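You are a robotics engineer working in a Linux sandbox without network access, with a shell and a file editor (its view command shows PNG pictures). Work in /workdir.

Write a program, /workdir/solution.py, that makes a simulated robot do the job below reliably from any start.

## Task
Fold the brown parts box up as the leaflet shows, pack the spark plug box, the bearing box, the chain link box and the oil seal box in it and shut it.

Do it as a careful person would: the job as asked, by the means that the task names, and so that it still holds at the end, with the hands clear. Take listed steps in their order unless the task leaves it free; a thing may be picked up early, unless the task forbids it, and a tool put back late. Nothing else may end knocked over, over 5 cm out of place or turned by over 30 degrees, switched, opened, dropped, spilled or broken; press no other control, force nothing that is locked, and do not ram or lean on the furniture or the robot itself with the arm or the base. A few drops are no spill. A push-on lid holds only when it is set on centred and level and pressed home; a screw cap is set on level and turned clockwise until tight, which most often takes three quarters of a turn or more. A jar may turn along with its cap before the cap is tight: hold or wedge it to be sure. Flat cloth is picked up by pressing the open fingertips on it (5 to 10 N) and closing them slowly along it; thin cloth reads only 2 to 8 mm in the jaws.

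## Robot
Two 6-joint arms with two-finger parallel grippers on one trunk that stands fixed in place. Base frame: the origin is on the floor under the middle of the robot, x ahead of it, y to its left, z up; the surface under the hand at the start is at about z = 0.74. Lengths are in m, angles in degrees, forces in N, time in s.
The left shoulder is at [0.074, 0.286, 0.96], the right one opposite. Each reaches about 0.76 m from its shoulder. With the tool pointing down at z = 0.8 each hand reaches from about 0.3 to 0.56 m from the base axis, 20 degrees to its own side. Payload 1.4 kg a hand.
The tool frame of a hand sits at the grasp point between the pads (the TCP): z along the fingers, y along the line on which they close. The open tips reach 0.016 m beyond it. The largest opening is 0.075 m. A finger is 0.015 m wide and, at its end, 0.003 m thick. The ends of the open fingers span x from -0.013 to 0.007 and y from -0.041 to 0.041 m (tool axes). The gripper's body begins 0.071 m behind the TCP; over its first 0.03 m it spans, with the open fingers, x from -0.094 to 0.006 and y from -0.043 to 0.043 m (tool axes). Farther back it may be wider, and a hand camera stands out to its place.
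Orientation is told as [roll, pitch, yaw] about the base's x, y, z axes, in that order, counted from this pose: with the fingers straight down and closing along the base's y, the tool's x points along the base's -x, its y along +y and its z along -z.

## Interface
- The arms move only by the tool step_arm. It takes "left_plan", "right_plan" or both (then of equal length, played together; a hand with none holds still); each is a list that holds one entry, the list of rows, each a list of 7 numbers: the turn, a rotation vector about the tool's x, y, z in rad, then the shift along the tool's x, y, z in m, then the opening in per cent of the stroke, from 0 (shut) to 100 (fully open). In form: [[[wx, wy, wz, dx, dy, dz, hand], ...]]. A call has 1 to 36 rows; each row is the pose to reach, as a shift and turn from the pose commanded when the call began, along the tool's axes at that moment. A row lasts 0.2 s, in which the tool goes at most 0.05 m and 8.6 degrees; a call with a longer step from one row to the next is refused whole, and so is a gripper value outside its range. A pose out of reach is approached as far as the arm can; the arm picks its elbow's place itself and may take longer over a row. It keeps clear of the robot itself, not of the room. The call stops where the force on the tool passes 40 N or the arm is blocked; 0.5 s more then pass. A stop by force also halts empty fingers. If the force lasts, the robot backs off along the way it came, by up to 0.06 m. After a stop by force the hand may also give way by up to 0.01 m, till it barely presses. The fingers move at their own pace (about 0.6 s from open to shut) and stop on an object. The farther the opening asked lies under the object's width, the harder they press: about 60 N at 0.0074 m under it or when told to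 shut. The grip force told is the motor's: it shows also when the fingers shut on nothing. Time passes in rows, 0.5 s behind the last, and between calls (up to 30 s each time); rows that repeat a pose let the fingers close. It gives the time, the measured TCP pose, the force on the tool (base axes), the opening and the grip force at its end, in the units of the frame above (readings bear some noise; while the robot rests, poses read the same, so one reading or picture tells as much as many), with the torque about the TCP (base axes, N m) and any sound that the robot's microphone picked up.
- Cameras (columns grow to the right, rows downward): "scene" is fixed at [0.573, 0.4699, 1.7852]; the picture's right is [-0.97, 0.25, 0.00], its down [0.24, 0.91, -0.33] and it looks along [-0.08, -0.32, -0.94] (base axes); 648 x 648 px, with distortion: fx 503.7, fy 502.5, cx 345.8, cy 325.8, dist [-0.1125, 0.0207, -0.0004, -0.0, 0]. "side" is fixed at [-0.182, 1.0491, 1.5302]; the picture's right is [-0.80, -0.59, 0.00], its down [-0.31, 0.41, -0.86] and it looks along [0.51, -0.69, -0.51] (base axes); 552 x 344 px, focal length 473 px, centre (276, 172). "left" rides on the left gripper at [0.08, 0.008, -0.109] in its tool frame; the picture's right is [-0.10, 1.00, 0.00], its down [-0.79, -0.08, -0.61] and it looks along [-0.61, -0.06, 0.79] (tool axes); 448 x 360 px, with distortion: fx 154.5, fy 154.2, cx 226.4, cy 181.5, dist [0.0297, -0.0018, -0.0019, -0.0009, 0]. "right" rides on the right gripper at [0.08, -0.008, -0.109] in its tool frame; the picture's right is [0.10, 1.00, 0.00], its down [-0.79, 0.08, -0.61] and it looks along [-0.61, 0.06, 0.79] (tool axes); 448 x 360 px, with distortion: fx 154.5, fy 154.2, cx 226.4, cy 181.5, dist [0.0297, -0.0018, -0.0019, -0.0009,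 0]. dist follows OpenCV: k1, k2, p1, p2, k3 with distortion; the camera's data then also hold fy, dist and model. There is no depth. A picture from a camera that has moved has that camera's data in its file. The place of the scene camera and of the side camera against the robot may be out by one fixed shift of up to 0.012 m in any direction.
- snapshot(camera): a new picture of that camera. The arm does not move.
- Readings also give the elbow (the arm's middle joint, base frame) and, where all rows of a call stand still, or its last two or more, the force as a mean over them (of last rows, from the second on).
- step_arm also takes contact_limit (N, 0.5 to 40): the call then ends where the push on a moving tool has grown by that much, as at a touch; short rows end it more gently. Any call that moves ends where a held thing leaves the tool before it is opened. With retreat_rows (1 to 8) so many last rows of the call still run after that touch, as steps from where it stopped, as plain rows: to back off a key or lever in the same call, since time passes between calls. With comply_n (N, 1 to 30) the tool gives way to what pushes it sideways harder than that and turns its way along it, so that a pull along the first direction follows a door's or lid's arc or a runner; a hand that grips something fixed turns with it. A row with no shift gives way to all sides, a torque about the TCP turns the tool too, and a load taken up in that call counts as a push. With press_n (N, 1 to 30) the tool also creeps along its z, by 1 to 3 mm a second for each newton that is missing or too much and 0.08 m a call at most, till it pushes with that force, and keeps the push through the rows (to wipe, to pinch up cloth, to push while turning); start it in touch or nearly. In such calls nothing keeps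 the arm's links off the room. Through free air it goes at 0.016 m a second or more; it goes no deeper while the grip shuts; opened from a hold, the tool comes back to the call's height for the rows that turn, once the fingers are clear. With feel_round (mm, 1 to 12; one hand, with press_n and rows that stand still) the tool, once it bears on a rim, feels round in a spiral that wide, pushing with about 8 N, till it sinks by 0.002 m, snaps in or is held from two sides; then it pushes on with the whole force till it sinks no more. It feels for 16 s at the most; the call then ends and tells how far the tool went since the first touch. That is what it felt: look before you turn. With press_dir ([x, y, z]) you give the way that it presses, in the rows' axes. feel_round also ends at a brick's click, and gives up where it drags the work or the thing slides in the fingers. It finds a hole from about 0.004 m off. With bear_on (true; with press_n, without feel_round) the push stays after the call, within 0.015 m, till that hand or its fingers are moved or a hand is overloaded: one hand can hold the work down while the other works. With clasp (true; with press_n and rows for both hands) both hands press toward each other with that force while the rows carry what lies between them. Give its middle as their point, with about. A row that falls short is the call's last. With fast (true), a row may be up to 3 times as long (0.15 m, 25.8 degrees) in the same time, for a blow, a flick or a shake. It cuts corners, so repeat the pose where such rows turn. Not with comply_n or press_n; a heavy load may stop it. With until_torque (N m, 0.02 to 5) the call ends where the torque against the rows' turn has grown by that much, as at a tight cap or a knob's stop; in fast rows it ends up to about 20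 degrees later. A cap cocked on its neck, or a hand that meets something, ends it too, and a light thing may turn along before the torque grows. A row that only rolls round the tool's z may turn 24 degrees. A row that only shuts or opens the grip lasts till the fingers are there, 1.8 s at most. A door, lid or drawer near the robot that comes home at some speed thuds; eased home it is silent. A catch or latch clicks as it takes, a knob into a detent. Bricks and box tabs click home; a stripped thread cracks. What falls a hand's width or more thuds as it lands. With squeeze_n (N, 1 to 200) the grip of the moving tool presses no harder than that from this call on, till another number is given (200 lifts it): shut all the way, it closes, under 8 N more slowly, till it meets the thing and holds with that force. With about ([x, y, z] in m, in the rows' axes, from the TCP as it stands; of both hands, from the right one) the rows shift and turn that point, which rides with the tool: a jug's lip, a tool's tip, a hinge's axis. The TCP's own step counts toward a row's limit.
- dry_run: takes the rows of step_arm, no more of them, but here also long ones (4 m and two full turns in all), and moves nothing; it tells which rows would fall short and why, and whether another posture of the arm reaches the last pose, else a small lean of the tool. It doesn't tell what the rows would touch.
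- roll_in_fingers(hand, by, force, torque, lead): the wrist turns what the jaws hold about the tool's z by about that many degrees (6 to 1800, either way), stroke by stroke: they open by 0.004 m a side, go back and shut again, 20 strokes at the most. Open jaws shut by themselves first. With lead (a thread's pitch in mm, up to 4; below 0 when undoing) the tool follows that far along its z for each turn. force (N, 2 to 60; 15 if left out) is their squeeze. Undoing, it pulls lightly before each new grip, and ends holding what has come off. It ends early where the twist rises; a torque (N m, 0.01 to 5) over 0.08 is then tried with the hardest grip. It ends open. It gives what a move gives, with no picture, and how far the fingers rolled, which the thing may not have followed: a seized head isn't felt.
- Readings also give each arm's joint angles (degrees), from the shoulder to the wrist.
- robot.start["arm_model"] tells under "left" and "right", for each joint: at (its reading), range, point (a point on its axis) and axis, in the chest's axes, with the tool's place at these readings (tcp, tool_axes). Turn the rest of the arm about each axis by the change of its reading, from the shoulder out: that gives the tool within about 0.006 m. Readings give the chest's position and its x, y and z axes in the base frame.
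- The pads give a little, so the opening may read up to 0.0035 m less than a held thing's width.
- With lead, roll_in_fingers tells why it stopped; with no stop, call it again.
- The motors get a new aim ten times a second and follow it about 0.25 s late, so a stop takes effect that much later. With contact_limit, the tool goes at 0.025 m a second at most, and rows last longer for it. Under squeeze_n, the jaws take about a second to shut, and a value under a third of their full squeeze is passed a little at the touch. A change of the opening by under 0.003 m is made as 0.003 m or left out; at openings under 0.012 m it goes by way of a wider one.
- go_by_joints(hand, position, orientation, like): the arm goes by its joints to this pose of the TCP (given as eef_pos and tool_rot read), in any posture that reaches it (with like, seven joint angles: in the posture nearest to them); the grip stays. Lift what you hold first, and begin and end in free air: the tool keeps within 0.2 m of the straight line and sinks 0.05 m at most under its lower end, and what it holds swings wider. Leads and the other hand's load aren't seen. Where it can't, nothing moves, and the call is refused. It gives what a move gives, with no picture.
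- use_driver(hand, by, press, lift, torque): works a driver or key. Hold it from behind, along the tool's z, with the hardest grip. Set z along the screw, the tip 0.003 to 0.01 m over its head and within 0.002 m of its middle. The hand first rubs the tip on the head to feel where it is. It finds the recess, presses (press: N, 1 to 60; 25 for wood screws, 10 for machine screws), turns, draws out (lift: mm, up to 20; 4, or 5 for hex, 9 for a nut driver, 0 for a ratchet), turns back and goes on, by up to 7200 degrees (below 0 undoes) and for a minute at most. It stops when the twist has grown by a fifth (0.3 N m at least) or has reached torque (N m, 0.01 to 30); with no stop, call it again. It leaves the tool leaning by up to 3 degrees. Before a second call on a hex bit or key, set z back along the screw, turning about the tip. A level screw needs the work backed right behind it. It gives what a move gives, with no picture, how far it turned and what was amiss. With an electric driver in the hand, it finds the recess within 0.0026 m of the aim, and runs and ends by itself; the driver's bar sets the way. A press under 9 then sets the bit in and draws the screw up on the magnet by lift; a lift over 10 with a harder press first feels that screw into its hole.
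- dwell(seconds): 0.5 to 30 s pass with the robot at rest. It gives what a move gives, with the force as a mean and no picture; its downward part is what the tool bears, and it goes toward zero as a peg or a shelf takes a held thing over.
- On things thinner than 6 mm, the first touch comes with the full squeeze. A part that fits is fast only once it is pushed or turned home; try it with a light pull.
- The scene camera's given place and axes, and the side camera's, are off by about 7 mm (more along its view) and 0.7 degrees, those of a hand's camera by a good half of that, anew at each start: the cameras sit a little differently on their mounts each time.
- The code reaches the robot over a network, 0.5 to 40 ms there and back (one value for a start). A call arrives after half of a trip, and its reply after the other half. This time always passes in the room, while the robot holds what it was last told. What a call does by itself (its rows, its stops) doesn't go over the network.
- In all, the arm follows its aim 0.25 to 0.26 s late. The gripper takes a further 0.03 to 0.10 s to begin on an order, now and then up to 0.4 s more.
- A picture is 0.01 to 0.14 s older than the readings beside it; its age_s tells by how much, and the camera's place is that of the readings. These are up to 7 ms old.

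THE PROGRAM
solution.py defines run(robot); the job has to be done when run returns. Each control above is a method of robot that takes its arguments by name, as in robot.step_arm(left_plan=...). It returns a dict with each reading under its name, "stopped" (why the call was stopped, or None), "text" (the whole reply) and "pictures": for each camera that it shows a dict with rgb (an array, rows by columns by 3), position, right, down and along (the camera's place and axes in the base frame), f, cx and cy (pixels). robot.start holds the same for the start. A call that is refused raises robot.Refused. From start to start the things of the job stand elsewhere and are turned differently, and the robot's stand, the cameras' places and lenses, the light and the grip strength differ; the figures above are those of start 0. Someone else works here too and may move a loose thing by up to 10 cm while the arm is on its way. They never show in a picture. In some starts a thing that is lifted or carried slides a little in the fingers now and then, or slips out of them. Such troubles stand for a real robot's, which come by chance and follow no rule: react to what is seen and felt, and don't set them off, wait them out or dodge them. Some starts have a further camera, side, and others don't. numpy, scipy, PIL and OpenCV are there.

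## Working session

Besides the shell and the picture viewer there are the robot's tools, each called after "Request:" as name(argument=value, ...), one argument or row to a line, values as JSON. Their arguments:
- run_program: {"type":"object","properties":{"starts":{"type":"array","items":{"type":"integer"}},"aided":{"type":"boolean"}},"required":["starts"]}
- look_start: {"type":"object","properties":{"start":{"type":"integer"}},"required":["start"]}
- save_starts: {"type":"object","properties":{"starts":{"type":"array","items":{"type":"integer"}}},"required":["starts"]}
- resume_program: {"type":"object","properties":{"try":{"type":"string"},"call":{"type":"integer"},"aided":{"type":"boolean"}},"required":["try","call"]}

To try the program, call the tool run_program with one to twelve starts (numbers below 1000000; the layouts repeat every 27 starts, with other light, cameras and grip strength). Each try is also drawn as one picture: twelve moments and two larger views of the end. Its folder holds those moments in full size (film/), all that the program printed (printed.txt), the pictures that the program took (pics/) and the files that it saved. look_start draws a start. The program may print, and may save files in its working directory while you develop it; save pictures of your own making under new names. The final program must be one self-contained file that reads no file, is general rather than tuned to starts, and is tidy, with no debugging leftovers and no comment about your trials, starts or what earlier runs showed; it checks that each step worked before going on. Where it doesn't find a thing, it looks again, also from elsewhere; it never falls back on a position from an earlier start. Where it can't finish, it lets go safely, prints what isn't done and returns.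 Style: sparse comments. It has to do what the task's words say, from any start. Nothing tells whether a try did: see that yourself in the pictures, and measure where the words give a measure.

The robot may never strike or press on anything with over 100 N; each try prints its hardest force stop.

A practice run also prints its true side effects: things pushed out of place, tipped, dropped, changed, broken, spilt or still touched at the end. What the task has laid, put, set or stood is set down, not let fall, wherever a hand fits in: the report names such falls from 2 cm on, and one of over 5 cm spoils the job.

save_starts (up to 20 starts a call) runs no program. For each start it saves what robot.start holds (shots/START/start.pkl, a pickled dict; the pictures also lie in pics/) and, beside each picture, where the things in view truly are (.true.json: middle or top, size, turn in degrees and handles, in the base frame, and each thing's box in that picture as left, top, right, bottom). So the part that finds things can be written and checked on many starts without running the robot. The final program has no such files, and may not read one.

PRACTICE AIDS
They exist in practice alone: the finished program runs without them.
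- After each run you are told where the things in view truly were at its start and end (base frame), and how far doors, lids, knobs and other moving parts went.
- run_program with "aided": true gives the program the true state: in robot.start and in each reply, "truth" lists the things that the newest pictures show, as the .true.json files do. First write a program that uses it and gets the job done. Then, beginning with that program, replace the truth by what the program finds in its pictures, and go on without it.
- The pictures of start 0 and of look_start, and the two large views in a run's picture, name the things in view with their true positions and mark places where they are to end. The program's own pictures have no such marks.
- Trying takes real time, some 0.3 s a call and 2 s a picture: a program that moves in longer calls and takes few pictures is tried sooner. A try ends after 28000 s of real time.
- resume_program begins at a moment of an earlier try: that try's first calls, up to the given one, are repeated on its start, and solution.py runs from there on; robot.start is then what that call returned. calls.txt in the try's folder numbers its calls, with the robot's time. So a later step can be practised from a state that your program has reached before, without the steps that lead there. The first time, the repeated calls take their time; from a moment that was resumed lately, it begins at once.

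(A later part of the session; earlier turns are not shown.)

```bash
cd /workdir; cat src/i_shut.py src/e_table.py
```

```text
from h_fold import *  # build: drop

SLOTS = {"bearing box": (-55, 22), "spark plug box": (-35, -32), "chain link box": (8, 41), "oil seal box": (50, -19)}
LID_WORK = [*probes(BOTH, (160, 205, 20, (42, 20), 0.5), (124, 205, 4, (42, 20), 0.5), (0, 175, 3, (28, 22), 0.5)),
            *probes([LEAD], (58, 294, 4, (55, 22), 0.5), (110, 294, 20, (55, 22), 0.5))]
SHUT_WORK = [*probes([LEAD], (118, 200, 15, (55, 15), 0.5), (25, 38, 78, (38,), 1)),
             *probes([HELP], (97, -45, 52, (55, 10), 1), (0, -100, 80, (35, 20, 90), 1))]


def footprint(T, size):
    return apply(T, corners((-size[0] / 2, -size[1] / 2, 0), (size[0] / 2, size[1] / 2, 0)))


class Packer(Folder):
    def grasp_for(self, T, size):
        """The tool's axes in an item's frame that the arm reaches best, both there and in the box."""
        arm, options = self.arms[RIGHT], []
        for turn in range(0, 360, 90 if size[1] - size[0] < 1 else 180):
            for lean in (20, 10, 0):
                R = rot(Z, turn - 90) @ hand(RIGHT, lean, 0, 90)
                _, miss, off = arm.solve(apply(T, 5 * Z), T[:3, :3] @ R)
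                options.append((3 * miss + off + abs(lean - 18) * 0.15, R, lean))
        return min(options, key=lambda option: option[0])[1:]

    def pack(self, name):
        s, arm = RIGHT, self.arms[RIGHT]
        self.place(BACK_WORK, 30)
        self.park(LEFT)
        if name not in self.items:
            raise Failed(f"the {name} isn't seen")
        for _ in range(4):
            T, size = self.items[name]
            R, lean = self.grasp_for(T, size)
            self.travel(s, Way(apply(T, 65 * Z), T[:3, :3] @ R, opening=min(STROKE, size[0] + 24)))
            self.items[name] = find_item(self.picture(s), name, self.floor, T[:3, 3])
            if not self.items[name]:
                del self.items[name]
                raise Failed(f"the {name} isn't where it was")
            if norm(self.items[name][0][:3, 3] - T[:3, 3]) < 15:
                break
        T, size = self.items.pop(name)
        R, lean = self.grasp_for(T, size)
        self.source = grip = Way(apply(T, 5 * Z), T[:3, :3] @ R, speed=60)
        self.go(s, grip.moved(30 * Z), grip)
        grip.opening = 0
        self.go(s, *[grip] * 6, squeeze_n=12)
        if abs(arm.width - size[0] + 1) > 5:
            raise Failed(f"the {name} isn't in the fingers")

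        def slot(up=0):
            return self.way((*SLOTS[name], THICK + 5 + up), hand(s, lean, 0, 90))

        arm.load = size[1] / 2 + 5
        self.go(s, grip.moved(90 * Z))
        self.travel(s, slot(95))
        self.stay(s)
        if abs(arm.width - size[0] + 1) > 5:
            arm.load = 0
            raise Failed(f"the {name} has left the fingers")
        self.set_down(slot())
        self.items[name] = find_item(self.picture(s), name, self.floor, slot().point)
        self.note_packed()

    def set_down(self, way):
        arm = self.arms[RIGHT]

        def at(up, **options):
            return Way(way.point + up * Z, way.R, **options)

        self.go(RIGHT, at(85), at(17), at(0, speed=40), at(0, push=-3 * Z))
        arm.load = 0
        self.go(RIGHT, *[at(0, opening=arm.width + 9)] * 3, at(80, speed=100))
        self.go(RIGHT, at(80, opening=STROKE), squeeze_n=200)

    def note_packed(self):
        """Counts the items as packed that lie in the box, clear of where the wings and the flap come down."""
        for name, item in list(self.items.items()):
            if item:
                x, y, _ = apply(inv(self.B), footprint(*item)).T
                if np.abs(x).max() < 87 and -54 < y.min() and y.max() < 68:
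                    self.packed.add(name)
            if not item or name in self.packed:
                del self.items[name]

    def follow(self, side, at, legs, force, most):
        """Pushes along legs of angles, each time as much harder as the tip had lagged behind."""
        for leg in legs:
            self.go(side, *[at(a, force) for a in leg])
            way = at(leg[-1], 1)
            force = np.clip(force + 0.8 * self.arms[side].lacking(way, way.push), 0.1, most)

    def hoist(self):
        """Swings the lid up by its flap, so that it stays off the table for a finger to get under it."""
        self.place(LID_WORK, 30)
        s, R, outward = LEAD, hand(LEAD, 52, 15), LEAD * self.B[:3, 0]

        def at(a, force=0, gap=0):
            return self.pushing({"back": a}, "flap", s * 58, 280, R, force, gap, 90)

        self.park(HELP)
        self.travel(s, at(self.angles["back"], gap=12).moved(45 * outward + 15 * Z))
        self.stay(s)
        first = self.angles["back"]
        self.go(s, at(first, gap=12).moved(45 * outward), at(first, gap=8), at(first), *[at(a, 1.5) for a in np.linspace(first + 5, 60, 7)])
        self.go(s, *map(at, (50, 40, 30, 19)), at(19, gap=12), at(19, gap=12).moved(45 * outward))
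        self.look(s, expect={"back": 12})
        if self.angles["back"] < 7:
            raise Failed("the lid stays on the table")

    def crease(self, name):
        """One hand presses the lid flat while the other bends the flap or a wing over."""
        s = LEAD if name == "flap" else name[1]
        if name == "flap":
            x, y, legs = s * 58, 294, [(40, 50, 60), (70, 80, 90), (100, 110), (120, 120)]
        else:
            x, y, legs = s * 124, 205, [(40, 50, 60), (70, 85, 100), (115, 130, 145), (160, 170, 176)]

        def at(a, force):
            R = hand(s, between(a, (30, 120), (42, 25)), 20)
            if name == "flap":
                R = hand(s, between(a, (30, 90), (55, 45)), between(a, (0, 60), (22, 12)))
            return self.pushing({"back": 0, "lid": 0, name: a}, name, x, y, R, force)

        def press(a, up=0, force=0):
            return self.way(on_card({"back": a}, "lid", 0, 170, -THICK - up), hand(-s, 28, 22), opening=0, push=-force * Z, speed=80)

        self.place(LID_WORK, 8 if name == "flap" else 30)
        if self.angles["back"] < 7:
            self.hoist()
        outward = s * self.B[:3, 0]
        self.travel(s, at(0, 0).moved(max(38, 112 - abs(x)) * outward + 20 * Z))
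        self.travel(-s, press(self.angles["back"], 45))
        self.stay(s)
        first = self.angles["back"]
        self.move({s: [at(0, 0).moved(30 * outward + 6 * Z), at(0, 0).moved(Z)], -s: [press(first, 25), press(first, 10)]})
        self.go(-s, *map(press, np.linspace(first, 0, 5)), press(0, force=18))
        self.follow(s, at, legs, 5, 14)
        most = legs[-1][-1]
        if name != "flap":
            self.go(s, *[at(most, 14)] * 2)
        ways = [at(a, 0) for a in range(most - 15, int(0.55 * most - 25), -15)]
        self.go(s, *ways, ways[-1].moved(40 * outward + 30 * Z))
        self.go(-s, press(0), press(0, 70))
        self.look(s, expect={name: 0.59 * most - 9, "back": 3})

    def is_shut(self):
        return self.angles["back"] + self.angles["lid"] > 174

    def shut(self):
        """One hand brings the lid over, the other tucks the flap in behind the front wall."""
        s, wall = LEAD, vec(HELP * 87, -45, 52)
        Rw, Rf = hand(HELP, 55, 10), hand(HELP, 35, 20, 90)

        def raising(a, force, gap=0):
            R = hand(s, between(a, (90, 152, 175), (55, 38, 15)), between(a, (10, 80), (15, 0)))
            return self.pushing({"back": min(a, 90), "lid": max(a - 90, 0)}, "lid", s * between(a, (80, 120), (78, 35)), 207.7, R, force, gap, 80)

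        def lid(ajar, force, along=0, reach=45, gap=0, speed=60):
            way = self.pushing({"back": 87, "lid": 93 - ajar}, "lid", s * 25, 122.7 + reach, hand(s, 38), force, gap, speed)
            way.push = way.push + along * self.B[:3, 1]
            return way

        def flap(ajar, a, force, gap=0, up=0):
            way = self.pushing({"back": 86, "lid": 94 - ajar, "flap": a}, "flap", 0, 288, Rf, force, gap, 60)
            way.push = way.push + up * Z
            return way

        if self.angles["back"] < 7:
            self.hoist()
        self.place(SHUT_WORK, 2)
        self.travel(s, raising(self.angles["back"], 0, 4).moved(45 * s * self.B[:3, 0] + 15 * Z))
        self.travel(HELP, self.way(wall + (HELP * 10, 0, 30), Rw, opening=0))
        self.stay(s)
        first = self.angles["back"]
        self.go(HELP, self.way(wall + 3 * Z, Rw, speed=60), self.way(wall, Rw, push=-22 * Z))
        self.go(s, raising(first, 0, 4).moved(40 * s * self.B[:3, 0]), raising(first, 0, 4), *[raising(a, 1.5) for a in np.linspace(first, 90, 8)],
                *[raising(a, 2.5) for a in (100, 110, 120, 130)])
        self.follow(s, raising, [(138, 145), (152,)], 3, 8)
        self.go(s, *[lid(29, 150 / r, 80 / r, r) for r in (75, 60, 45)], lid(29, 3.5, -1))
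        self.go(HELP, self.way(wall, Rw), self.way(wall + (HELP * 45, -15, 20), Rw))
        self.look(*BOTH, expect={"back": 90, "lid": 58})
        ajar, rest = 180 - self.angles["back"] - self.angles["lid"], self.angles["flap"]
        self.travel(HELP, flap(ajar, rest, 0, 20))
        self.go(HELP, flap(ajar, rest, 0, 2))
        self.move({s: [lid(29, f, -g) for f, g in ((3.5, 1), (4.5, 2), (6.5, 3), (8, 3.5))],
                   HELP: [flap(ajar + k, a, 2 + k, up=0.4 * k) for k, a in enumerate((75, 87, 98, 106))]})
        self.note("flap in")  # build: drop
        self.move({s: [lid(24, 11, -3, speed=20), lid(19, 14, -3, speed=20)], HELP: [flap(25, 106, 5), flap(20, 105, 5)]})
        self.note("e20")  # build: drop
        self.go(s, lid(12, 18, -2, speed=20))
        self.note("pressed")  # build: drop
        point = self.here(HELP)
        self.move({s: [lid(12, 10)] * 2, HELP: [self.way(point + (0, -22, 5), Rf), self.way(point + (HELP * 10, -22, 45), Rf)]})
        self.go(s, lid(4, 0), lid(4, 0, gap=15), lid(4, 0, gap=70))
        self.park(*BOTH)
        self.angles["flap"] = 88.0
        self.inspect({"back": 89, "lid": 92})
        if not self.is_shut():
            raise Failed("the lid has sprung up")
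from d_eye import *  # build: drop

BOARD, BOARD_THICK = (180, 240), 9
LEAFLET, LEAFLET_LEAN = (297, 420), 30
ITEMS = {"bearing box": (46, 46, 18), "spark plug box": (23, 88, 22),
         "chain link box": (36, 60, 18), "oil seal box": (50, 54, 17)}
HUES = {"bearing box": (-0.33, 0.4), "spark plug box": (0.18, -0.9), "chain link box": (0.88, -0.13),
        "oil seal box": (-0.42, -0.36), "rag": (0.72, -0.5), "card": (0.19, -0.31), "dim card": (0.33, -0.52),
        "dark card": (0.48, -0.8), "grey": (0, -0.03)}
PALEST = {"bearing box": 0.5, "oil seal box": 0.6, "chain link box": 0.65}


def rectangle(a, b):
    return [(-a / 2, -b / 2), (a / 2, -b / 2), (a / 2, b / 2), (-a / 2, b / 2)]


def find_card(picture, B, angles, span, turn):
    """Searches round B for the card's outline against the table."""
    edges = Edges(picture, frames_of(B, angles), masked=False)
    pick = np.flatnonzero(edges.free)
    pick = pick[::max(1, len(pick) // 70)]
    local = apply(inv(B), edges.points[pick]), edges.out[pick] @ B[:3, :3], edges.along[pick] @ B[:3, :3]
    return picture.search(*local, WARMTH, (B[0, 3], B[1, 3], yaw_of(B)), span, turn)


def find_board(picture):
    points, outward = along_outline(rectangle(*BOARD), 15)
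    return picture.search(points + 7 * Z, outward, cross(outward, Z), WARMTH, (450, -230, 0), (200, 240), 90)


def find_leaflet(picture):
    points, outward = along_outline(rectangle(*LEAFLET), 20)
    low, R = points[:, 0] < 40, rot(Y, LEAFLET_LEAN - 90)
    points, outward = points[low], outward[low]
    return picture.search((points + (LEAFLET[0] / 2, 0, 0)) @ R.T, outward @ R.T, cross(outward, Z) @ R.T,
                          SHADE, (650, 560, 0), (190, 230), 42)


def find_table_edge(picture):
    """The farthest line across the whole view at which the table may end toward the robot."""
    xs = np.arange(160, 350, 3.0)
    grid = np.dstack([*np.meshgrid(xs, np.arange(-350, 650, 10.0)), np.full((100, len(xs)), TABLE)])
    pixels = picture.project(grid)
    tones = picture.at(picture.tones, pixels) / CONTRAST
    steps = cv2.dilate(norm(tones[:, 3:] - tones[:, :-3]), np.ones((1, 3)))
    strength = np.ma.median(np.ma.masked_where(picture.at(picture.robot, pixels)[:, 3:] < 1e5, steps), 0).filled(0)
    return xs[3:][strength >= min(1.2, 0.7 * strength.max())].max() - 8


def hues(picture):
    logs = np.log(picture.rgb + 10)
    return logs[..., [0, 2]] - logs[..., 1:2]


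def colour_cast(picture, B):
    """How far the flat blank's hue in a picture lies off that of card."""
    pixels = picture.project(apply(B, [(x, y, THICK) for x in range(-80, 81, 10) for y in range(-160, 240, 10)]))
    return np.median(picture.at(hues(picture), pixels[picture.at(picture.robot, pixels) > 1e5]), 0) - HUES["card"]


def likeness(picture, name):
    """For each pixel, from -1 to 1, how much more it has a thing's colour than any other."""
    hue = hues(picture) - picture.cast
    colours = {key: vec(*colour) for key, colour in HUES.items()}
    own = colours.pop(name)
    nearest = own * (hue @ own / (own @ own)).clip(PALEST.get(name, 1), 1.5)[..., None]
    other = np.min([norm(hue - colour) for colour in colours.values()], 0)
    return ((other - norm(hue - nearest)) / 0.12).clip(-0.7, 1) * (picture.robot > 1e5)


def patches(like):
    """The outlines of the patches of a colour, the largest first."""
    mask = cv2.morphologyEx((cv2.GaussianBlur(like, (0, 0), 1.2) > 0.25).astype("u1"), cv2.MORPH_CLOSE, np.ones((3, 3)))
    contours = cv2.findContours(mask, cv2.RETR_EXTERNAL, cv2.CHAIN_APPROX_NONE)[0]
    return [c[:, 0] for c in sorted(contours, key=cv2.contourArea, reverse=True)[:8]]


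def find_rag(picture):
    """A sphere round the rag, if there is one."""
    redness = (hues(picture) - picture.cast)[..., 0] * (picture.robot > 1e5)
    for patch in patches(redness - 0.27)[:1]:
        (x, y), radius = cv2.minEnclosingCircle(picture.on_plane(patch, TABLE + 20)[:, :2].astype("f4"))
        if 60 < radius < 220:
            return vec(x, y, TABLE, 0.9 * radius)
    return vec(0, 0, 0, 0)


def find_item(picture, name, floor, near=None):
    """The pose and the extents (short, long, high) of a small box that lies on whatever has the height floor(x, y)."""
    like, (a, b, c), found = likeness(picture, name), ITEMS[name], []
    for patch in patches(like):
        middle = (patch.min(0) + patch.max(0)) // 2
        x, y, z = picture.on_plane(middle, TABLE + 20)[0]
        scale = picture.focal[0] / norm(picture.T[:3, 3] - (x, y, z))
        area = cv2.contourArea(cv2.convexHull(patch)) / scale ** 2
        if not (0.25 * a * c < area < 8 * a * b and 150 < x < 850 and abs(y) < 650) or (near is not None and norm(near[:2] - (x, y)) > 130):
            continue
        low = (middle - 1.3 * b * scale).astype(int).clip(0)
        window = like[low[1]:middle[1] + int(1.3 * b * scale), low[0]:middle[0] + int(1.3 * b * scale)]
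        for size, likely in (((a, b, c), 1), ((c, b, a), 0.7), ((c, a, b), 0.6))[:3 if scale > 0.55 else 1]:
            shape = corners((-size[0] / 2, -size[1] / 2, 0), (size[0] / 2, size[1] / 2, size[2]))

            def cover(u):
                hull = cv2.convexHull((16 * (picture.project(apply(flat_pose(*u, floor(x, y)), shape)) - low)).astype("i4"))
                return cv2.fillConvexPoly(np.zeros(window.shape, "u1"), hull, 255, cv2.LINE_AA, 4)

            def misfit(u):
                return -(cover(u) * window).sum() / 255

            start = min((vec(x, y, yaw) for yaw in range(0, 180, 15)), key=misfit)
            for step in (8, 3):
                simplex = start + np.vstack([np.zeros(3), np.diag([step, step, 2 * step])])
                start = minimize(misfit, start, method="Nelder-Mead", options={"initial_simplex": simplex, "xatol": 0.4, "fatol": 9}).x
            inside = cover(start)
            ring = cv2.dilate(inside, np.ones((3, 3)), iterations=max(2, int(8 * scale))) - inside
            contrast = np.average(window.clip(0), weights=inside + 1e-9) - np.average(window.clip(0), weights=ring + 1e-9)
            if contrast > 0.35:
                found.append((likely * misfit(start) / scale ** 2, flat_pose(*start, floor(x, y)), vec(*size)))
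    return min(found, key=lambda f: f[0])[1:] if found else None
```

```bash
cd /workdir; cat src/d_eye.py; cat dev/harness.py dev/build.py dev/lc dev/ll dev/show.py; cat /tmp/r19.py /tmp/clr.py
```

```text
from c_arm import *  # build: drop

WARMTH, SHADE = 0, 1
CONTRAST = vec(0.03, 0.12)


def finger_points(opening, sides=(-1, 1)):
    z = np.arange(16, -72, -2.0)
    thick, rear = np.interp(-z, [-16, 0, 20, 38, 55, 71], [1.4, 3.9, 8.7, 16, 26, 26]), np.maximum(z - 19, -70)
    return np.vstack([np.c_[x + 0 * z, s * (opening / 2 + y) + 0 * z, z]
                      for s in sides for x in (8, rear, (8 + rear) / 2) for y in (0, thick)])


def corners(low, high):
    return np.array(list(itertools.product(*zip(low, high))), float)


def along_outline(outline, step):
    """Points along an anticlockwise outline, and the outward direction at each."""
    points, outward = [], []
    for a, b in zip(np.array(outline, float), np.roll(outline, -1, 0)):
        n, (dx, dy) = int(norm(b - a) / step), unit(b - a)
        points += [(*(a + (k + 0.5) / n * (b - a)), 0) for k in range(n)]
        outward += [(dy, -dx, 0)] * n
    return np.array(points), np.array(outward)


class Picture:
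    """A picture with the believed pose of its camera, which may be out by slack (degrees, mm) about pivot."""

    def __init__(self, data, T, slack, pivot=None):
        self.data, self.slack, self.pivot = data, slack, T[:3, 3] if pivot is None else pivot
        self.T, self.believed, self.change, self.cast = T, T, np.zeros(6), 0
        self.focal, self.centre = vec(data["f"], data.get("fy", data["f"])), vec(data["cx"], data["cy"])
        self.dist = data.get("dist", np.zeros(5))
        self.rgb = cv2.GaussianBlur(data["rgb"].astype("f4"), (0, 0), 0.7)
        total = self.rgb.sum(-1) + 30
        self.tones = np.dstack([(self.rgb[..., 0] - self.rgb[..., 2]) / total, total / cv2.GaussianBlur(total, (0, 0), 6)])
        self.robot = np.full(total.shape, 1e6, "f4")
        self.robot[:3] = self.robot[-3:] = self.robot[:, :3] = self.robot[:, -3:] = 0

    def project(self, points, T=None):
        c = apply(inv(self.T if T is None else T), points)
        x, y = np.moveaxis(c[..., :2] / np.maximum(c[..., 2:], 1), -1, 0)
        k1, k2, p1, p2, k3 = self.dist
        r = np.minimum(x * x + y * y, 4)
        s = 1 + r * (k1 + r * (k2 + r * k3))
        return self.centre + self.focal * np.stack([x * s + 2 * p1 * x * y + p2 * (r + 2 * x * x),
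                                                    y * s + p1 * (r + 2 * y * y) + 2 * p2 * x * y], -1)

    def rays(self, pixels):
        lens = np.array([[self.focal[0], 0, self.centre[0]], [0, self.focal[1], self.centre[1]], [0, 0, 1]])
        flat = cv2.undistortPoints(np.asarray(pixels, float).reshape(-1, 1, 2), lens, vec(*self.dist))[:, 0]
        return unit(np.c_[flat, np.ones(len(flat))]) @ self.T[:3, :3].T

    def on_plane(self, pixels, z):
        rays = self.rays(pixels)
        return self.T[:3, 3] + rays * (z - self.T[2, 3]) / np.minimum(rays[:, 2:], -1e-3)

    def correct(self, change):
        self.change = change
        self.T = pose(None, self.pivot) @ nudge(change) @ pose(None, -self.pivot) @ self.believed

    def shift_by(self, D):
        D = D @ self.T @ inv(self.believed)
        self.correct(np.r_[rotvec(D[:3, :3]), apply(D, self.pivot) - self.pivot])

    def at(self, image, pixels):
        u, v = np.moveaxis(np.clip(pixels + 0.5, 0, np.array(image.shape[1::-1]) - 1).astype(int), -1, 0)
        return image[v, u]

    def hide_spheres(self, spheres):
        height, width = self.robot.shape
        grid = np.dstack(np.meshgrid(np.arange(1.5, width, 4), np.arange(1.5, height, 4)))
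        centres, radii = spheres[:, :3] - self.T[:3, 3], spheres[:, 3] + 8
        far = self.rays(grid) @ centres.T
        far = np.where((far > 0) & (norm(centres) ** 2 - far ** 2 < radii ** 2), far - radii - 20, 1e6).min(1)
        self.robot = np.minimum(self.robot, cv2.resize(far.astype("f4").reshape(grid.shape[:2]), (width, height), interpolation=cv2.INTER_NEAREST))

    def hide_hull(self, points):
        hull = cv2.convexHull(self.project(points).clip(-2000, 2000).astype("i4"))
        cv2.fillConvexPoly(self.robot, hull, 0)
        cv2.polylines(self.robot, [hull], True, 0, 7)

    def normals(self, points, outward, along):
        pixels = self.project(points)
        normal = unit(self.project(points + along) - pixels)[:, ::-1] * (1, -1)
        return pixels, normal * np.sign(((self.project(points + outward) - pixels) * normal).sum(1))[:, None]

    def steps(self, pixels, normal, reach):
        """How each tone falls across an edge, for every half pixel that the edge may lie off its place."""
        offsets = np.arange(-reach - 1, reach + 1.1, 0.5)
        grid = (pixels[:, None] + offsets[:, None] * normal[:, None]).astype("f4")
        side = 1.5 * (normal[:, None, ::-1] * (1, -1)).astype("f4")
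        tones = sum(cv2.remap(self.tones, grid + k * side, None, cv2.INTER_LINEAR, borderMode=cv2.BORDER_REPLICATE)
                    for k in (-1, 0, 1)) / 3
        return offsets[2:-2], (tones[:, :-4] - tones[:, 4:]) / CONTRAST * (self.at(self.robot, grid[:, 2:-2]) > 0)[..., None]

    def search(self, points, outward, along, tone, middle, span, turn):
        """Where on the table an outline with a higher tone inside fits best, and how well, from 0 to 1."""
        x, y, yaw = middle
        for step, twist in ((12, 6), (4, 2), (1.5, 0.7)):
            blur = max(1, 0.55 * step * self.focal[0] / norm(self.T[:3, 3] - (x, y, TABLE)))
            fall = -2 * np.dstack(np.gradient(cv2.GaussianBlur(self.tones[..., tone], (0, 0), 1))[::-1])
            fall *= ((self.robot > 1e5) / (norm(fall) + CONTRAST[tone]))[..., None]
            fall = cv2.GaussianBlur(fall, (0, 0), blur)
            ticks = [np.arange(-(s // step), s // step + 1) * step for s in np.broadcast_to(span, 2)]
            grid = np.array([(x + dx, y + dy, TABLE) for dx in ticks[0] for dy in ticks[1]])
            found = []
            for a in yaw + np.arange(-(turn // twist), turn // twist + 1) * twist:
                p, *directions = np.array([points, outward, along]) @ rot(Z, a).T
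                normal = self.normals(p + (x, y, TABLE), *directions)[1]
                score = (self.at(fall, self.project(grid[:, None] + p)) * normal).sum(-1).mean(-1)
                found.append((score.max(), *grid[score.argmax(), :2], a))
            (fit, x, y, yaw), span, turn = max(found), 1.2 * step, 1.2 * twist
        return flat_pose(x, y, yaw), fit


RIMS = [along_outline(PANELS[name][3], 7) for name in PANELS]
RIM_PANEL = np.concatenate([[i] * len(points) for i, (points, _) in enumerate(RIMS)])
RIM, RIM_OUT = np.vstack([points for points, _ in RIMS]) + MID * Z, np.vstack([out for _, out in RIMS])
BORDERS = np.array([np.resize(np.c_[out[:, :2], -(points * out).sum(1)][np.unique(out, True, axis=0)[1]], (6, 3))
                    for points, out in (along_outline(PANELS[name][3], 3) for name in PANELS)])


def frames_of(B, angles):
    return B @ np.array(list(fold(angles).values()))


def carry(frames, panel, points):
    return np.einsum("nij,nj->ni", frames[panel, :3, :3], points) + frames[panel, :3, 3]


def first_hit(frames, eye, targets):
    """The panel that each ray from the eye meets first, and how far off."""
    origin = np.einsum("kj,kji->ki", eye - frames[:, :3, 3], frames[:, :3, :3])
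    rays = unit(targets - eye) @ frames[:, :3, :3]
    far = (MID - origin[:, 2:]) / (rays[..., 2] + 1e-9)
    hits = origin[:, None, :2] + far[..., None] * rays[..., :2]
    inside = (hits @ BORDERS[..., :2].transpose(0, 2, 1) + BORDERS[:, None, :, 2] < 0).all(-1)
    far = np.where(inside & (far > 0), far, np.inf)
    return far.argmin(0), far.min(0)


def best_peak(offsets, steps):
    """For each row of steps, where its best peak lies and how clear it is, from 0 to 1."""
    steps = steps.clip(0)
    peak = np.pad((steps[:, 1:-1] >= steps[:, :-2]) & (steps[:, 1:-1] > steps[:, 2:]), ((0, 0), (1, 1)))
    clear = peak * steps / (1 + steps) * np.exp(-0.3 * (offsets / offsets[-1]) ** 2)
    i, k = np.arange(len(steps)), clear.argmax(1).clip(1, len(offsets) - 2)
    bend = np.maximum(2 * steps[i, k] - steps[i, k - 1] - steps[i, k + 1], 1e-6)
    return offsets[k] + (0.25 * (steps[i, k + 1] - steps[i, k - 1]) / bend).clip(-0.5, 0.5), clear[i, k]


class Edges:
    """The edges of the card that a picture should show, each with the step in tone expected across it."""

    def __init__(self, picture, frames, masked=True):
        self.picture, eye = picture, picture.T[:3, 3]
        points = carry(frames, RIM_PANEL, RIM)
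        keep = picture.at(picture.robot, picture.project(points)) > (norm(points - eye) if masked else -1e3)
        panel, points = RIM_PANEL[keep], points[keep]
        R, view, depth = frames[panel, :3, :3], unit(points - eye), norm(points - eye)
        out = np.einsum("nij,nj->ni", R, RIM_OUT[keep])
        along = cross(out, R[..., 2])
        aside = cross(along, view)
        slant = norm(aside)
        aside = unit(aside) * np.sign((aside * out).sum(1))[:, None]
        behind, far = first_hit(frames, eye, points + 5 * aside)
        faces = frames[:, :3, 2] * np.sign(((eye - frames[:, :3, 3]) * frames[:, :3, 2]).sum(1))[:, None]
        own, other, self.free = faces[panel], faces[behind], np.isinf(far)
        crease = ~self.free & (np.abs(far - depth) < 9)
        beside = eye + unit(points + 5 * aside - eye) * far.clip(0, 1e4)[:, None]
        level = ((own * other).sum(1) > 0.93) & (np.abs(((beside - points) * own).sum(1)) < 5)
        points += MID * (self.free[:, None] * own * np.sign((own * aside).sum(1))[:, None] + crease[:, None] * (own + other))
        keep = (first_hit(frames, eye, points)[1] > depth - 5) & (far > depth - 9) & ~level & (slant > 0.3)
        brighter = own[:, 2] - other[:, 2]
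        self.sign = (np.sign(brighter) * (np.abs(brighter) > 0.4))[keep]
        self.panel, self.free, self.out, self.along = panel[keep], self.free[keep], aside[keep], along[keep]
        self.points = points[keep]
        self.local = np.einsum("nj,nji->ni", self.points - frames[self.panel, :3, 3], R[keep])

    def find(self, reach):
        """Looks for each edge across its place; gives how clearly it shows, from 0 to 1."""
        if not len(self.points):
            self.target = self.normal = np.zeros((0, 2))
            self.clear = np.zeros(0)
            return self.clear
        pixels, self.normal = self.picture.normals(self.points, self.out, self.along)
        offsets, steps = self.picture.steps(pixels, self.normal, reach)
        sign = self.sign[:, None]
        shade = np.where(sign, sign * steps[..., SHADE], 0.7 * np.abs(steps[..., SHADE]))
        off, self.clear = best_peak(offsets, np.where(self.free[:, None], steps[..., WARMTH], shade))
        self.target = pixels + off[:, None] * self.normal
        return self.clear

    def misses(self, frames):
        pixels = self.picture.project(carry(frames, self.panel, self.local))
        return ((pixels - self.target) * self.normal).sum(1)


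def agreement(pictures, B, angles, reach=2):
    frames = frames_of(B, angles)
    return np.concatenate([Edges(picture, frames).find(reach) for picture in pictures])


def align(pictures, B, angles, slack=(0.001, 0.001), loose=None, reaches=(6, 3, 2)):
    """Fits the box's place, the loose hinges and the cameras' poses to the edges in the pictures."""
    loose = loose or {}
    scales = np.r_[slack[1], slack[1], slack[0], list(loose.values()), np.repeat([p.slack for p in pictures], 3)]

    def state(u):
        x = u * scales
        for picture, change in zip(pictures, x[3 + len(loose):].reshape(-1, 6)):
            picture.correct(change)
        return (flat_pose(B[0, 3] + x[0], B[1, 3] + x[1], yaw_of(B) + x[2]),
                {**angles, **{name: angles[name] + d for name, d in zip(loose, x[3:])}})

    def misses(u):
        frames = frames_of(*state(u))
        return np.concatenate([e.misses(frames) for e in edges])

    u = np.concatenate([np.zeros(3 + len(loose)), *[picture.change for picture in pictures]]) / scales
    for reach in reaches:
        frames = frames_of(*state(u))
        edges = [Edges(picture, frames) for picture in pictures]
        trust = (np.concatenate([e.find(reach) for e in edges]) - 0.25).clip(0)
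        miss = misses(u)
        J = np.array([misses(u + 0.01 * d) - miss for d in np.eye(len(u))]).T / 0.01
        step = np.zeros(len(u))
        for width in np.geomspace(reach, max(0.7, reach / 4), 6):
            weight = 0.5 * trust / (1 + ((miss + J @ step) / width) ** 2) ** 2
            step = -np.linalg.solve(J.T * weight @ J + np.eye(len(u)), J.T * weight @ miss + u)
        u += step
    return state(u)


def finger_edges(opening):
    """Points on the fingers' outline as the hand's camera sees it, with the outward and the running direction."""
    outer = [(8.4, 1.35, 14), (8.5, 2.65, 8), (8.6, 3.9, 0), (8.7, 4.95, -6), (8.8, 5.85, -12), (8.9, 8.65, -20),
             (9, 12.35, -29), (9.1, 15.95, -38)]
    inner = [(-6.1, 0, 13), (-11.4, 0, 7), (-16.6, 0, 1), (-20.6, 0, -5), (-24.4, 0, -11), (-28.3, 0, -17), (-32.2, 0, -23)]
    rows = [((6, y, 17), Z, Y) for y in (0.9, 1.3)]
    for line, outward in ((outer, Y), (inner * int(opening > 40), -Y)):
        for a, b in zip(np.array(line), line[1:]):
            rows += [(a + t * (b - a), outward, unit(b - a)) for t in (0, 0.33, 0.66)]
    rows = np.array(rows) + [Y * opening / 2, 0 * Y, 0 * Y]
    return np.vstack([rows, rows * (1, -1, 1)]).transpose(1, 0, 2)


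def fit_mount(told, shots):
    """The camera's pose in the tool frame, from the fingers in its pictures; shots holds (data, opening)."""
    pictures = [(Picture(data, told, None), *finger_edges(opening)) for data, opening in shots]
    x = np.zeros(6)
    for reach in (10, 6, 3, 2):
        found = []
        for picture, points, outward, along in pictures:
            picture.T = told @ nudge(x)
            pixels, normal = picture.normals(points, outward, along)
            offsets, steps = picture.steps(pixels, normal, reach)
            off, clear = best_peak(offsets, -steps[..., SHADE])
            found.append((picture, points, pixels + off[:, None] * normal, normal * (clear > 0.55)[:, None]))

        def misses(x):
            return np.concatenate([((picture.project(points, told @ nudge(x)) - target) * normal).sum(1)
                                   for picture, points, target, normal in found] + [x * (3, 3, 3, 0.08, 0.08, 0.08)])

        x = least_squares(misses, x, loss="soft_l1", f_scale=0.4).x
    return told @ nudge(x)
import sys,pickle,builtins,os,glob,time,traceback
np.set_printoptions(precision=1,suppress=True,linewidth=200)
NAMES={'inner wall':'inner','wall top':'top','front wall':'front','back wall':'back','lid':'lid','lid flap':'flap'}
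for _s,_n in ((LEFT,'left'),(RIGHT,'right')):
    NAMES.update({_n+' side':('side',_s),_n+' front ear':('front ear',_s),_n+' back ear':('back ear',_s),_n+' lid wing':('wing',_s)})
def short(k): return k if isinstance(k,str) else 'LR'[k[1]>0]+''.join(w[0] for w in k[0].split())
def log(*a):
    with open('log.txt','a') as f: builtins.print(*a,file=f)
def print(*a): log('!!',*a); builtins.print(*a)
class Stop(Exception): pass
class Dev(Job):
    def __init__(s,robot):
        s.n=0; s.clock=0; s.true={}; s.fresh=set(); s.TB=None; s.pics=[]; s.titems={}; s.step=''; s.peak=0
        s.eat(robot.start.get('truth')); super().__init__(robot)
    def eat(s,truth):
        for t in truth or []:
            if 'now' in t: k=NAMES[t['name'][16:]]; s.true[k]=t['now']; s.fresh.add(k)
            if t['name']=='brown parts box': s.TB=flat_pose(*1000*vec(*t['centre'][:2]),t['yaw'],1000*t['centre'][2]-1.5)
            if t['name'] in ITEMS: s.titems[t['name']]=flat_pose(*1000*vec(*t['centre'][:2]),t['yaw'],1000*t['foot_top_z'][0])
    def call(s,c,**k):
        s.n+=1; r=super().call(c,**k); s.clock=r.get('clock',s.clock)
        if c=='snapshot': s.eat(r.get('truth'))
        if c=='step_arm':
            with open('joints.pkl','ab') as f: pickle.dump((s.n,s.step,sys._getframe(2).f_code.co_name,{j:(a.q,a.goal,a.aim,a.drag,a.push,a.force,a.reading,a.torque,r["text"]) for j,a in s.arms.items() if a.name+'_plan' in k}),f)
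            x=[l for l in r['text'].split('\n') if not l.startswith(('left_','right_','clock','chest','left joints','right joints','stops so far'))]
            if x: log('   #',s.n,x,[a.force.round() for a in s.arms.values()])
            F=max(norm(a.force) for a in s.arms.values())
            if 'trace' in ARGS: log('     ',s.n,*[f'{a.name[0]} goal{apply(inv(s.B)@a.jacobian(a.goal)[0],TIP)} tip{s.here(k)} F{(a.force@s.B[:3,:3]).round()} w{a.width:.1f} dq{a.q-a.goal} aim{a.aim-a.goal}' for k,a in s.arms.items() if a.name+'_plan' in s.last])
        return r
    def picture(s,side=None,data=None):
        p=super().picture(side,data)
        s.pics.append(dict(n=s.n,side=side,data={**p.data,'rgb':cv2.imencode('.png',p.data['rgb'])[1]},T=p.T,slack=p.slack,pivot=p.pivot,mask=cv2.imencode('.png',(p.robot/8).clip(0,255).astype('u1'))[1],
                           step=s.step,true=dict(s.true),TB=s.TB,titems=dict(s.titems),B=getattr(s,'B',None),angles=dict(s.angles)))
        p.rec=s.pics[-1]; return p
    def state(s):
        o=f'box({s.B[0,3]:.0f},{s.B[1,3]:.0f},{yaw_of(s.B):.0f})'
        if s.TB is not None: D=inv(s.TB)@s.B; o+=f' err({D[0,3]:.0f},{D[1,3]:.0f},{yaw_of(D):.1f})'
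        for k,a in s.angles.items():
            t=s.true.get(k) if k in s.fresh else None
            if k=='inner' and t is not None: t=(t+s.true.get('top',t))/2
            if (k not in s.fixed and (abs(a)>2.5 or abs(t or 0)>2.5)) or (k in s.fixed and t is not None and abs(t-a)>3): o+=f' {short(k)}={a:.0f}'+(f'/{t:.0f}' if t is not None else '')
        s.fresh=set(); return o
    def locate(s,pictures,expect=None,**k):
        who=[f.function for f in __import__('inspect').stack()[1:4] if f.function not in('look','locate')][0]
        try: return super().locate(pictures,expect,**k)
        finally:
            for p in pictures: p.rec.update(fitB=s.B,fitA=dict(s.angles),fitT=p.T,expect=expect)
            log(f' {s.n} {who}',s.state(),'m',*merits(pictures,s.B,s.angles).round().astype(int),*[p.change[3:].round().astype(int) for p in pictures[1:]])
    def note(s,tag,cams=('left','right')):
        if 'notes' not in ARGS or s.TB is None: return
        for c in cams: s.picture(dict(left=LEFT,right=RIGHT,scene=None)[c])
        log(f' {s.n} <{tag}>',*[f'{short(k)}={s.true[k]:.0f}' for k in s.fresh if abs(s.true[k])>2 and abs(s.true[k]-90)>3],*[f'{a.name[0]}{s.here(k).round()}F{(a.force@s.B[:3,:3]).round()}' for k,a in s.arms.items() if a.tip()[2]<900]); s.fresh=set()
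    def calibrate(s,v):
        try: super().calibrate(v)
        finally: log('  calib',*[f'{a.offset} {a.shift.round()}' for a in s.arms.values()],s.state(),'items',len(s.items))
    def sight(s,side):
        p=super().sight(side)
        if not p: log('   no sight',s.n,side)
        return p
    def better_place(s,*a):
        t=time.process_time(); r=super().better_place(*a)
        if r is not None: log('   place',r,f'{time.process_time()-t:.1f}s')
        return r
    def route(s,side,way):
        r=super().route(side,way)
        if s.least>6: log('   route short',s.n,side,round(s.least))
        return r
    def plan(s,side,ways):
        a=s.arms[side]; q=a.goal; E=[]
        for w in ways: q,m,e=a.solve(w.point,w.R,w.tip,q); E.append(round(e))
        if max(E)>8: log('   lean off',s.n,a.name,max(E))
        return super().plan(side,ways)
    def go(s,side,*ways,**o):
        fn=[a[6:] for a in ARGS if a.startswith('split=')]
        if fn and sys._getframe(1).f_code.co_name in fn and len(ways)>3:
            for w in ways: super().go(side,w,**o); s.note('leg',('right' if side>0 else 'left',))
        else: super().go(side,*ways,**o)
    def play(s,plans,**o):
        s.last=[s.arms[k].name+'_plan' for k in plans]
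        n=max(map(len,plans.values())); Q=lambda k,i: plans[k][min(i,len(plans[k])-1)][0] if k in plans else s.arms[k].q
        I=range(0,n,2); g=[gap(s.arms[-1].bulk(Q(-1,i)),s.arms[1].bulk(Q(1,i))) for i in I]
        if min(g)<20: log(f'   gap {min(g):.0f} call {s.n+1}')
        for k in plans:
            S=np.vstack([np.delete(s.arms[k].bulk(r[0]),2*len(FINGER)+len(HAND),0)[2*len(FINGER):] for r in plans[k][::3]]); c=(s.clearance(S[:,:3])-S[:,3]).min()
            if c<3: log(f'   near things {c:.0f} call {s.n+1}')
        super().play(plans,**o)
    def note_packed(s):
        for n,i in s.items.items():
            if i and n in s.titems and s.TB is not None:
                D=inv(s.B)@i[0]; E=inv(s.TB)@s.titems[n]
                if norm(D[:2,3])<130: log('   item',n,D[:3,3].round(),round(wrap(yaw_of(D),180)),'true',E[:3,3].round(),round(wrap(yaw_of(E),180)))
            if not i: log('   item unseen',n)
        super().note_packed()
    def recover(s,h):
        if 'once' in ARGS: s.note('failed',('left','right','scene')); raise Stop
        super().recover(h)
    def spoil(s,what,arg=None):
        for a in ARGS:
            if a.startswith('spoil='+what) and a[6+len(what):] in str(arg) and a not in s.__dict__.setdefault('spoilt',[]): s.spoilt.append(a); raise Failed('spoilt on purpose')
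    def begin(s,name):
        s.step=name; log(f'{s.n} t={s.clock:.0f} cpu={time.process_time()-T0:.0f} {name.upper()}')
        pickle.dump({k:(v if k!='arms' else {j:a.__dict__ for j,a in v.items()}) for k,v in s.__dict__.items() if k not in('robot','pics','source')},open(f'ck_{s.n}.pkl','wb'))
        s.cnt=getattr(s,'cnt',0)+1
        if any(a.startswith('stop=') and a[5:] in name or a==f'steps={s.cnt-1}' for a in ARGS): raise Stop
T0=time.process_time()
def run(robot):
    global T0; T0=time.process_time()
    ck=[a[3:] for a in ARGS if a.startswith('ck=')]
    if ck:
        job=Dev.__new__(Dev); d=pickle.load(open(f'/workdir/runs/{ck[0]}.pkl','rb')); d['angles'].pop('top',0); job.__dict__.update(d); job.robot=robot; job.cnt=0; job.__dict__.setdefault('casts',{}); job.pics=[]; job.arms={}
        for j,a in d['arms'].items(): job.arms[j]=Arm.__new__(Arm); job.arms[j].__dict__.update(a)
    else: job=Dev(robot)
    try:
        undone=job.work(); job.clear_hands(); log('END',job.n,f't={job.clock:.0f}','undone',undone[:1])
    except Stop: pass
    except Exception: log(traceback.format_exc()); raise
    finally: pickle.dump(job.pics,open('pics.pkl','wb'))
import glob,re,sys
def build(keep=False):
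    out=[]
    for f in sorted(glob.glob('/workdir/src/*.py')):
        L=[l for l in open(f) if '# build: drop' not in l or (keep and not l.startswith('from '))]
        out.append(''.join(L).strip('\n'))
    return '\n\n\n'.join(out)+'\n'
if __name__=='__main__':
    mode=sys.argv[1] if len(sys.argv)>1 else 'final'
    s=build(mode!='final')
    if mode!='final': s+=f'\n\nARGS={sys.argv[2:]!r}\n'+open('/workdir/dev/harness.py').read()
    open('/workdir/solution.py','w').write(s); compile(s,'solution.py','exec'); print(mode,len(s.splitlines()),'lines')
#!/bin/bash
# lc RUNDIR from to : compact log between call numbers
awk -v a=$2 -v b=$3 '{n=$1; if($1=="#")n=$2; if(n ~ /^[0-9]+$/)c=n+0; if(c>=a&&c<=b)print}' /workdir/runs/$1/log.txt | sed -E 's/ m [-0-9].*//; s/array//g; s/; the commanded pose is now the measured one//; s/ \(the readings are from after the stop\)//; s/stopped in //; s/the force on the tool passed its limit/F/; s/ +/ /g' | grep -v '^!!.*arm stopped' | cut -c1-${4:-170}
#!/bin/bash
n=$(ls -d /workdir/runs/* | tail -1 | xargs basename | cut -d_ -f1)
for d in /workdir/runs/${n}_*; do echo "== $(basename $d)"; cat $d/log.txt 2>/dev/null | ${1:-cat}; done
import sys,pickle,glob
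sys.path[:0]=['/workdir/src','/workdir/dev']
from d_eye import *
np.set_printoptions(precision=1,suppress=True,linewidth=200)
def load(run): return pickle.load(open(sorted(glob.glob(f'/workdir/runs/{run}*/pics.pkl'),key=len)[0],'rb'))
def rgb(r): return cv2.imdecode(r['data']['rgb'],1)
def sheet(ims,cols,out='/tmp/m.png'):
    h=max(i.shape[0] for i in ims); w=max(i.shape[1] for i in ims)
    ims=[np.pad(i,((0,h-i.shape[0]),(0,w-i.shape[1]),(0,0))) for i in ims]; ims+=[ims[0]*0]*(-len(ims)%cols)
    cv2.imwrite(out,np.vstack([np.hstack(ims[i:i+cols]) for i in range(0,len(ims),cols)]))
def tile(r):
    i=rgb(r)[...,::-1].copy()
    if r['side'] is None:
        p=Picture({**r['data'],'rgb':i},r['T'],None); B=r['TB'] if r['TB'] is not None else r['B']
        i=cv2.resize(cv2.getRectSubPix(i,(224,180),tuple(map(float,p.project(apply(B,(0,40,20)))))),None,fx=2,fy=2,interpolation=cv2.INTER_CUBIC)
    i=(255*(i/max(np.percentile(i,99),60)).clip(0,1)**.75).astype('u1')
    cv2.putText(i,f"{r['n']} {r['side']}",(5,18),0,.6,(0,255,255),2); return i
if __name__=='__main__':
    run,a,b,cams=sys.argv[1],int(sys.argv[2]),int(sys.argv[3]),sys.argv[4]
    R=[r for r in load(run) if a<=r['n']<=b and {None:'s',-1:'l',1:'r'}[r['side']] in cams]
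    sheet([tile(r) for r in R],int(sys.argv[5]) if len(sys.argv)>5 else 4); print(len(R))
import sys,pickle
sys.path[:0]=['/workdir/src','/workdir/dev']
from j_run import *
np.set_printoptions(precision=1,suppress=True,linewidth=200)
def restore(ck):
    job=Job.__new__(Job); d=pickle.load(open(f'/workdir/runs/{ck}.pkl','rb')); job.__dict__.update(d); job.arms={}
    for j,a in d['arms'].items(): job.arms[j]=Arm.__new__(Arm); job.arms[j].__dict__.update(a)
    return job
if __name__=='__main__':
    j=restore('066_start19/ck_234'); arm=j.arms[RIGHT]
    q=j.arms[LEFT].solve(vec(240,350,950),AHEAD@hand(LEFT,0,0,20))[0]; j.arms[LEFT].q=q
    T,size=j.items.pop('bearing box'); R,lean=j.grasp_for(T,size); print(T[:3,3],lean)
    g=Way(apply(T,72*Z),T[:3,:3]@R); arm.goal=arm.q=arm.solve(g.point,g.R)[0]; arm.opening=0
    slot=j.way((-55,22,80),hand(RIGHT,lean,0,90))
    path=j.route(RIGHT,slot); print(j.least)
    for a,b in zip(path,path[1:]):
        for t in np.linspace(0,1,8):
            q=a+t*(b-a); S=arm.bulk(q,45); tip=apply(arm.jacobian(q)[0],TIP)
            print(q,apply(inv(j.B),tip),round(j.room(S)),round(j.room(np.array([[*tip,28]]))))
import sys; sys.path[:0]=['/workdir/src']
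from i_shut import *
np.set_printoptions(precision=0,suppress=True,linewidth=200)
def tool(p,R,w=0):
    S=np.vstack([FINGER+(0,w/2,0,0),FINGER-(0,w/2,0,0),HAND,(-43,0,-205,45)]); return np.c_[(S[:,:3]-TIP)@R.T+p,S[:,3]]
def cgap(S,A,names): F=fold(A); return min(slab_gap(S,F[n],PANELS[n][3],0,3) for n in names)
if __name__=='__main__':
  roll=[{'front':a,'top':t,'inner':i} for a,t,i in [(30,0,0),(45,5,5),(55,10,10),(68,10,10),(80,10,10),(90,10,10),(90,25,15),(90,45,15),(90,70,17),(90,90,17),(90,90,40)]]
  Rr=hand(RIGHT,16,3,90)
  for p,post in [((-36,20),(22,10,0)),((-36,20),(22,5,45)),((-36,25),(22,5,60)),((-30,25),(22,3,75)),((-30,25),(22,3,90)),((-20,25),(25,0,75)),((-10,25),(28,0,75))]:
    S=tool(vec(*p,3),hand(LEFT,*post))
    print(p,post,vec(*[cgap(S,A,['front','top','inner']) for A in roll]),'side',round(cgap(S,{('side',LEFT):90},[('side',LEFT)])),'hands',
          vec(*[gap(S,tool(vec(55,y,z),rot(X,k)@Rr,w)) for y,z,w,k in[(-60,60,60,0),(-50,40,57,0),(-56,22,46,0),(-68,10,10,0),(-68,10,10,-16)]]))
```

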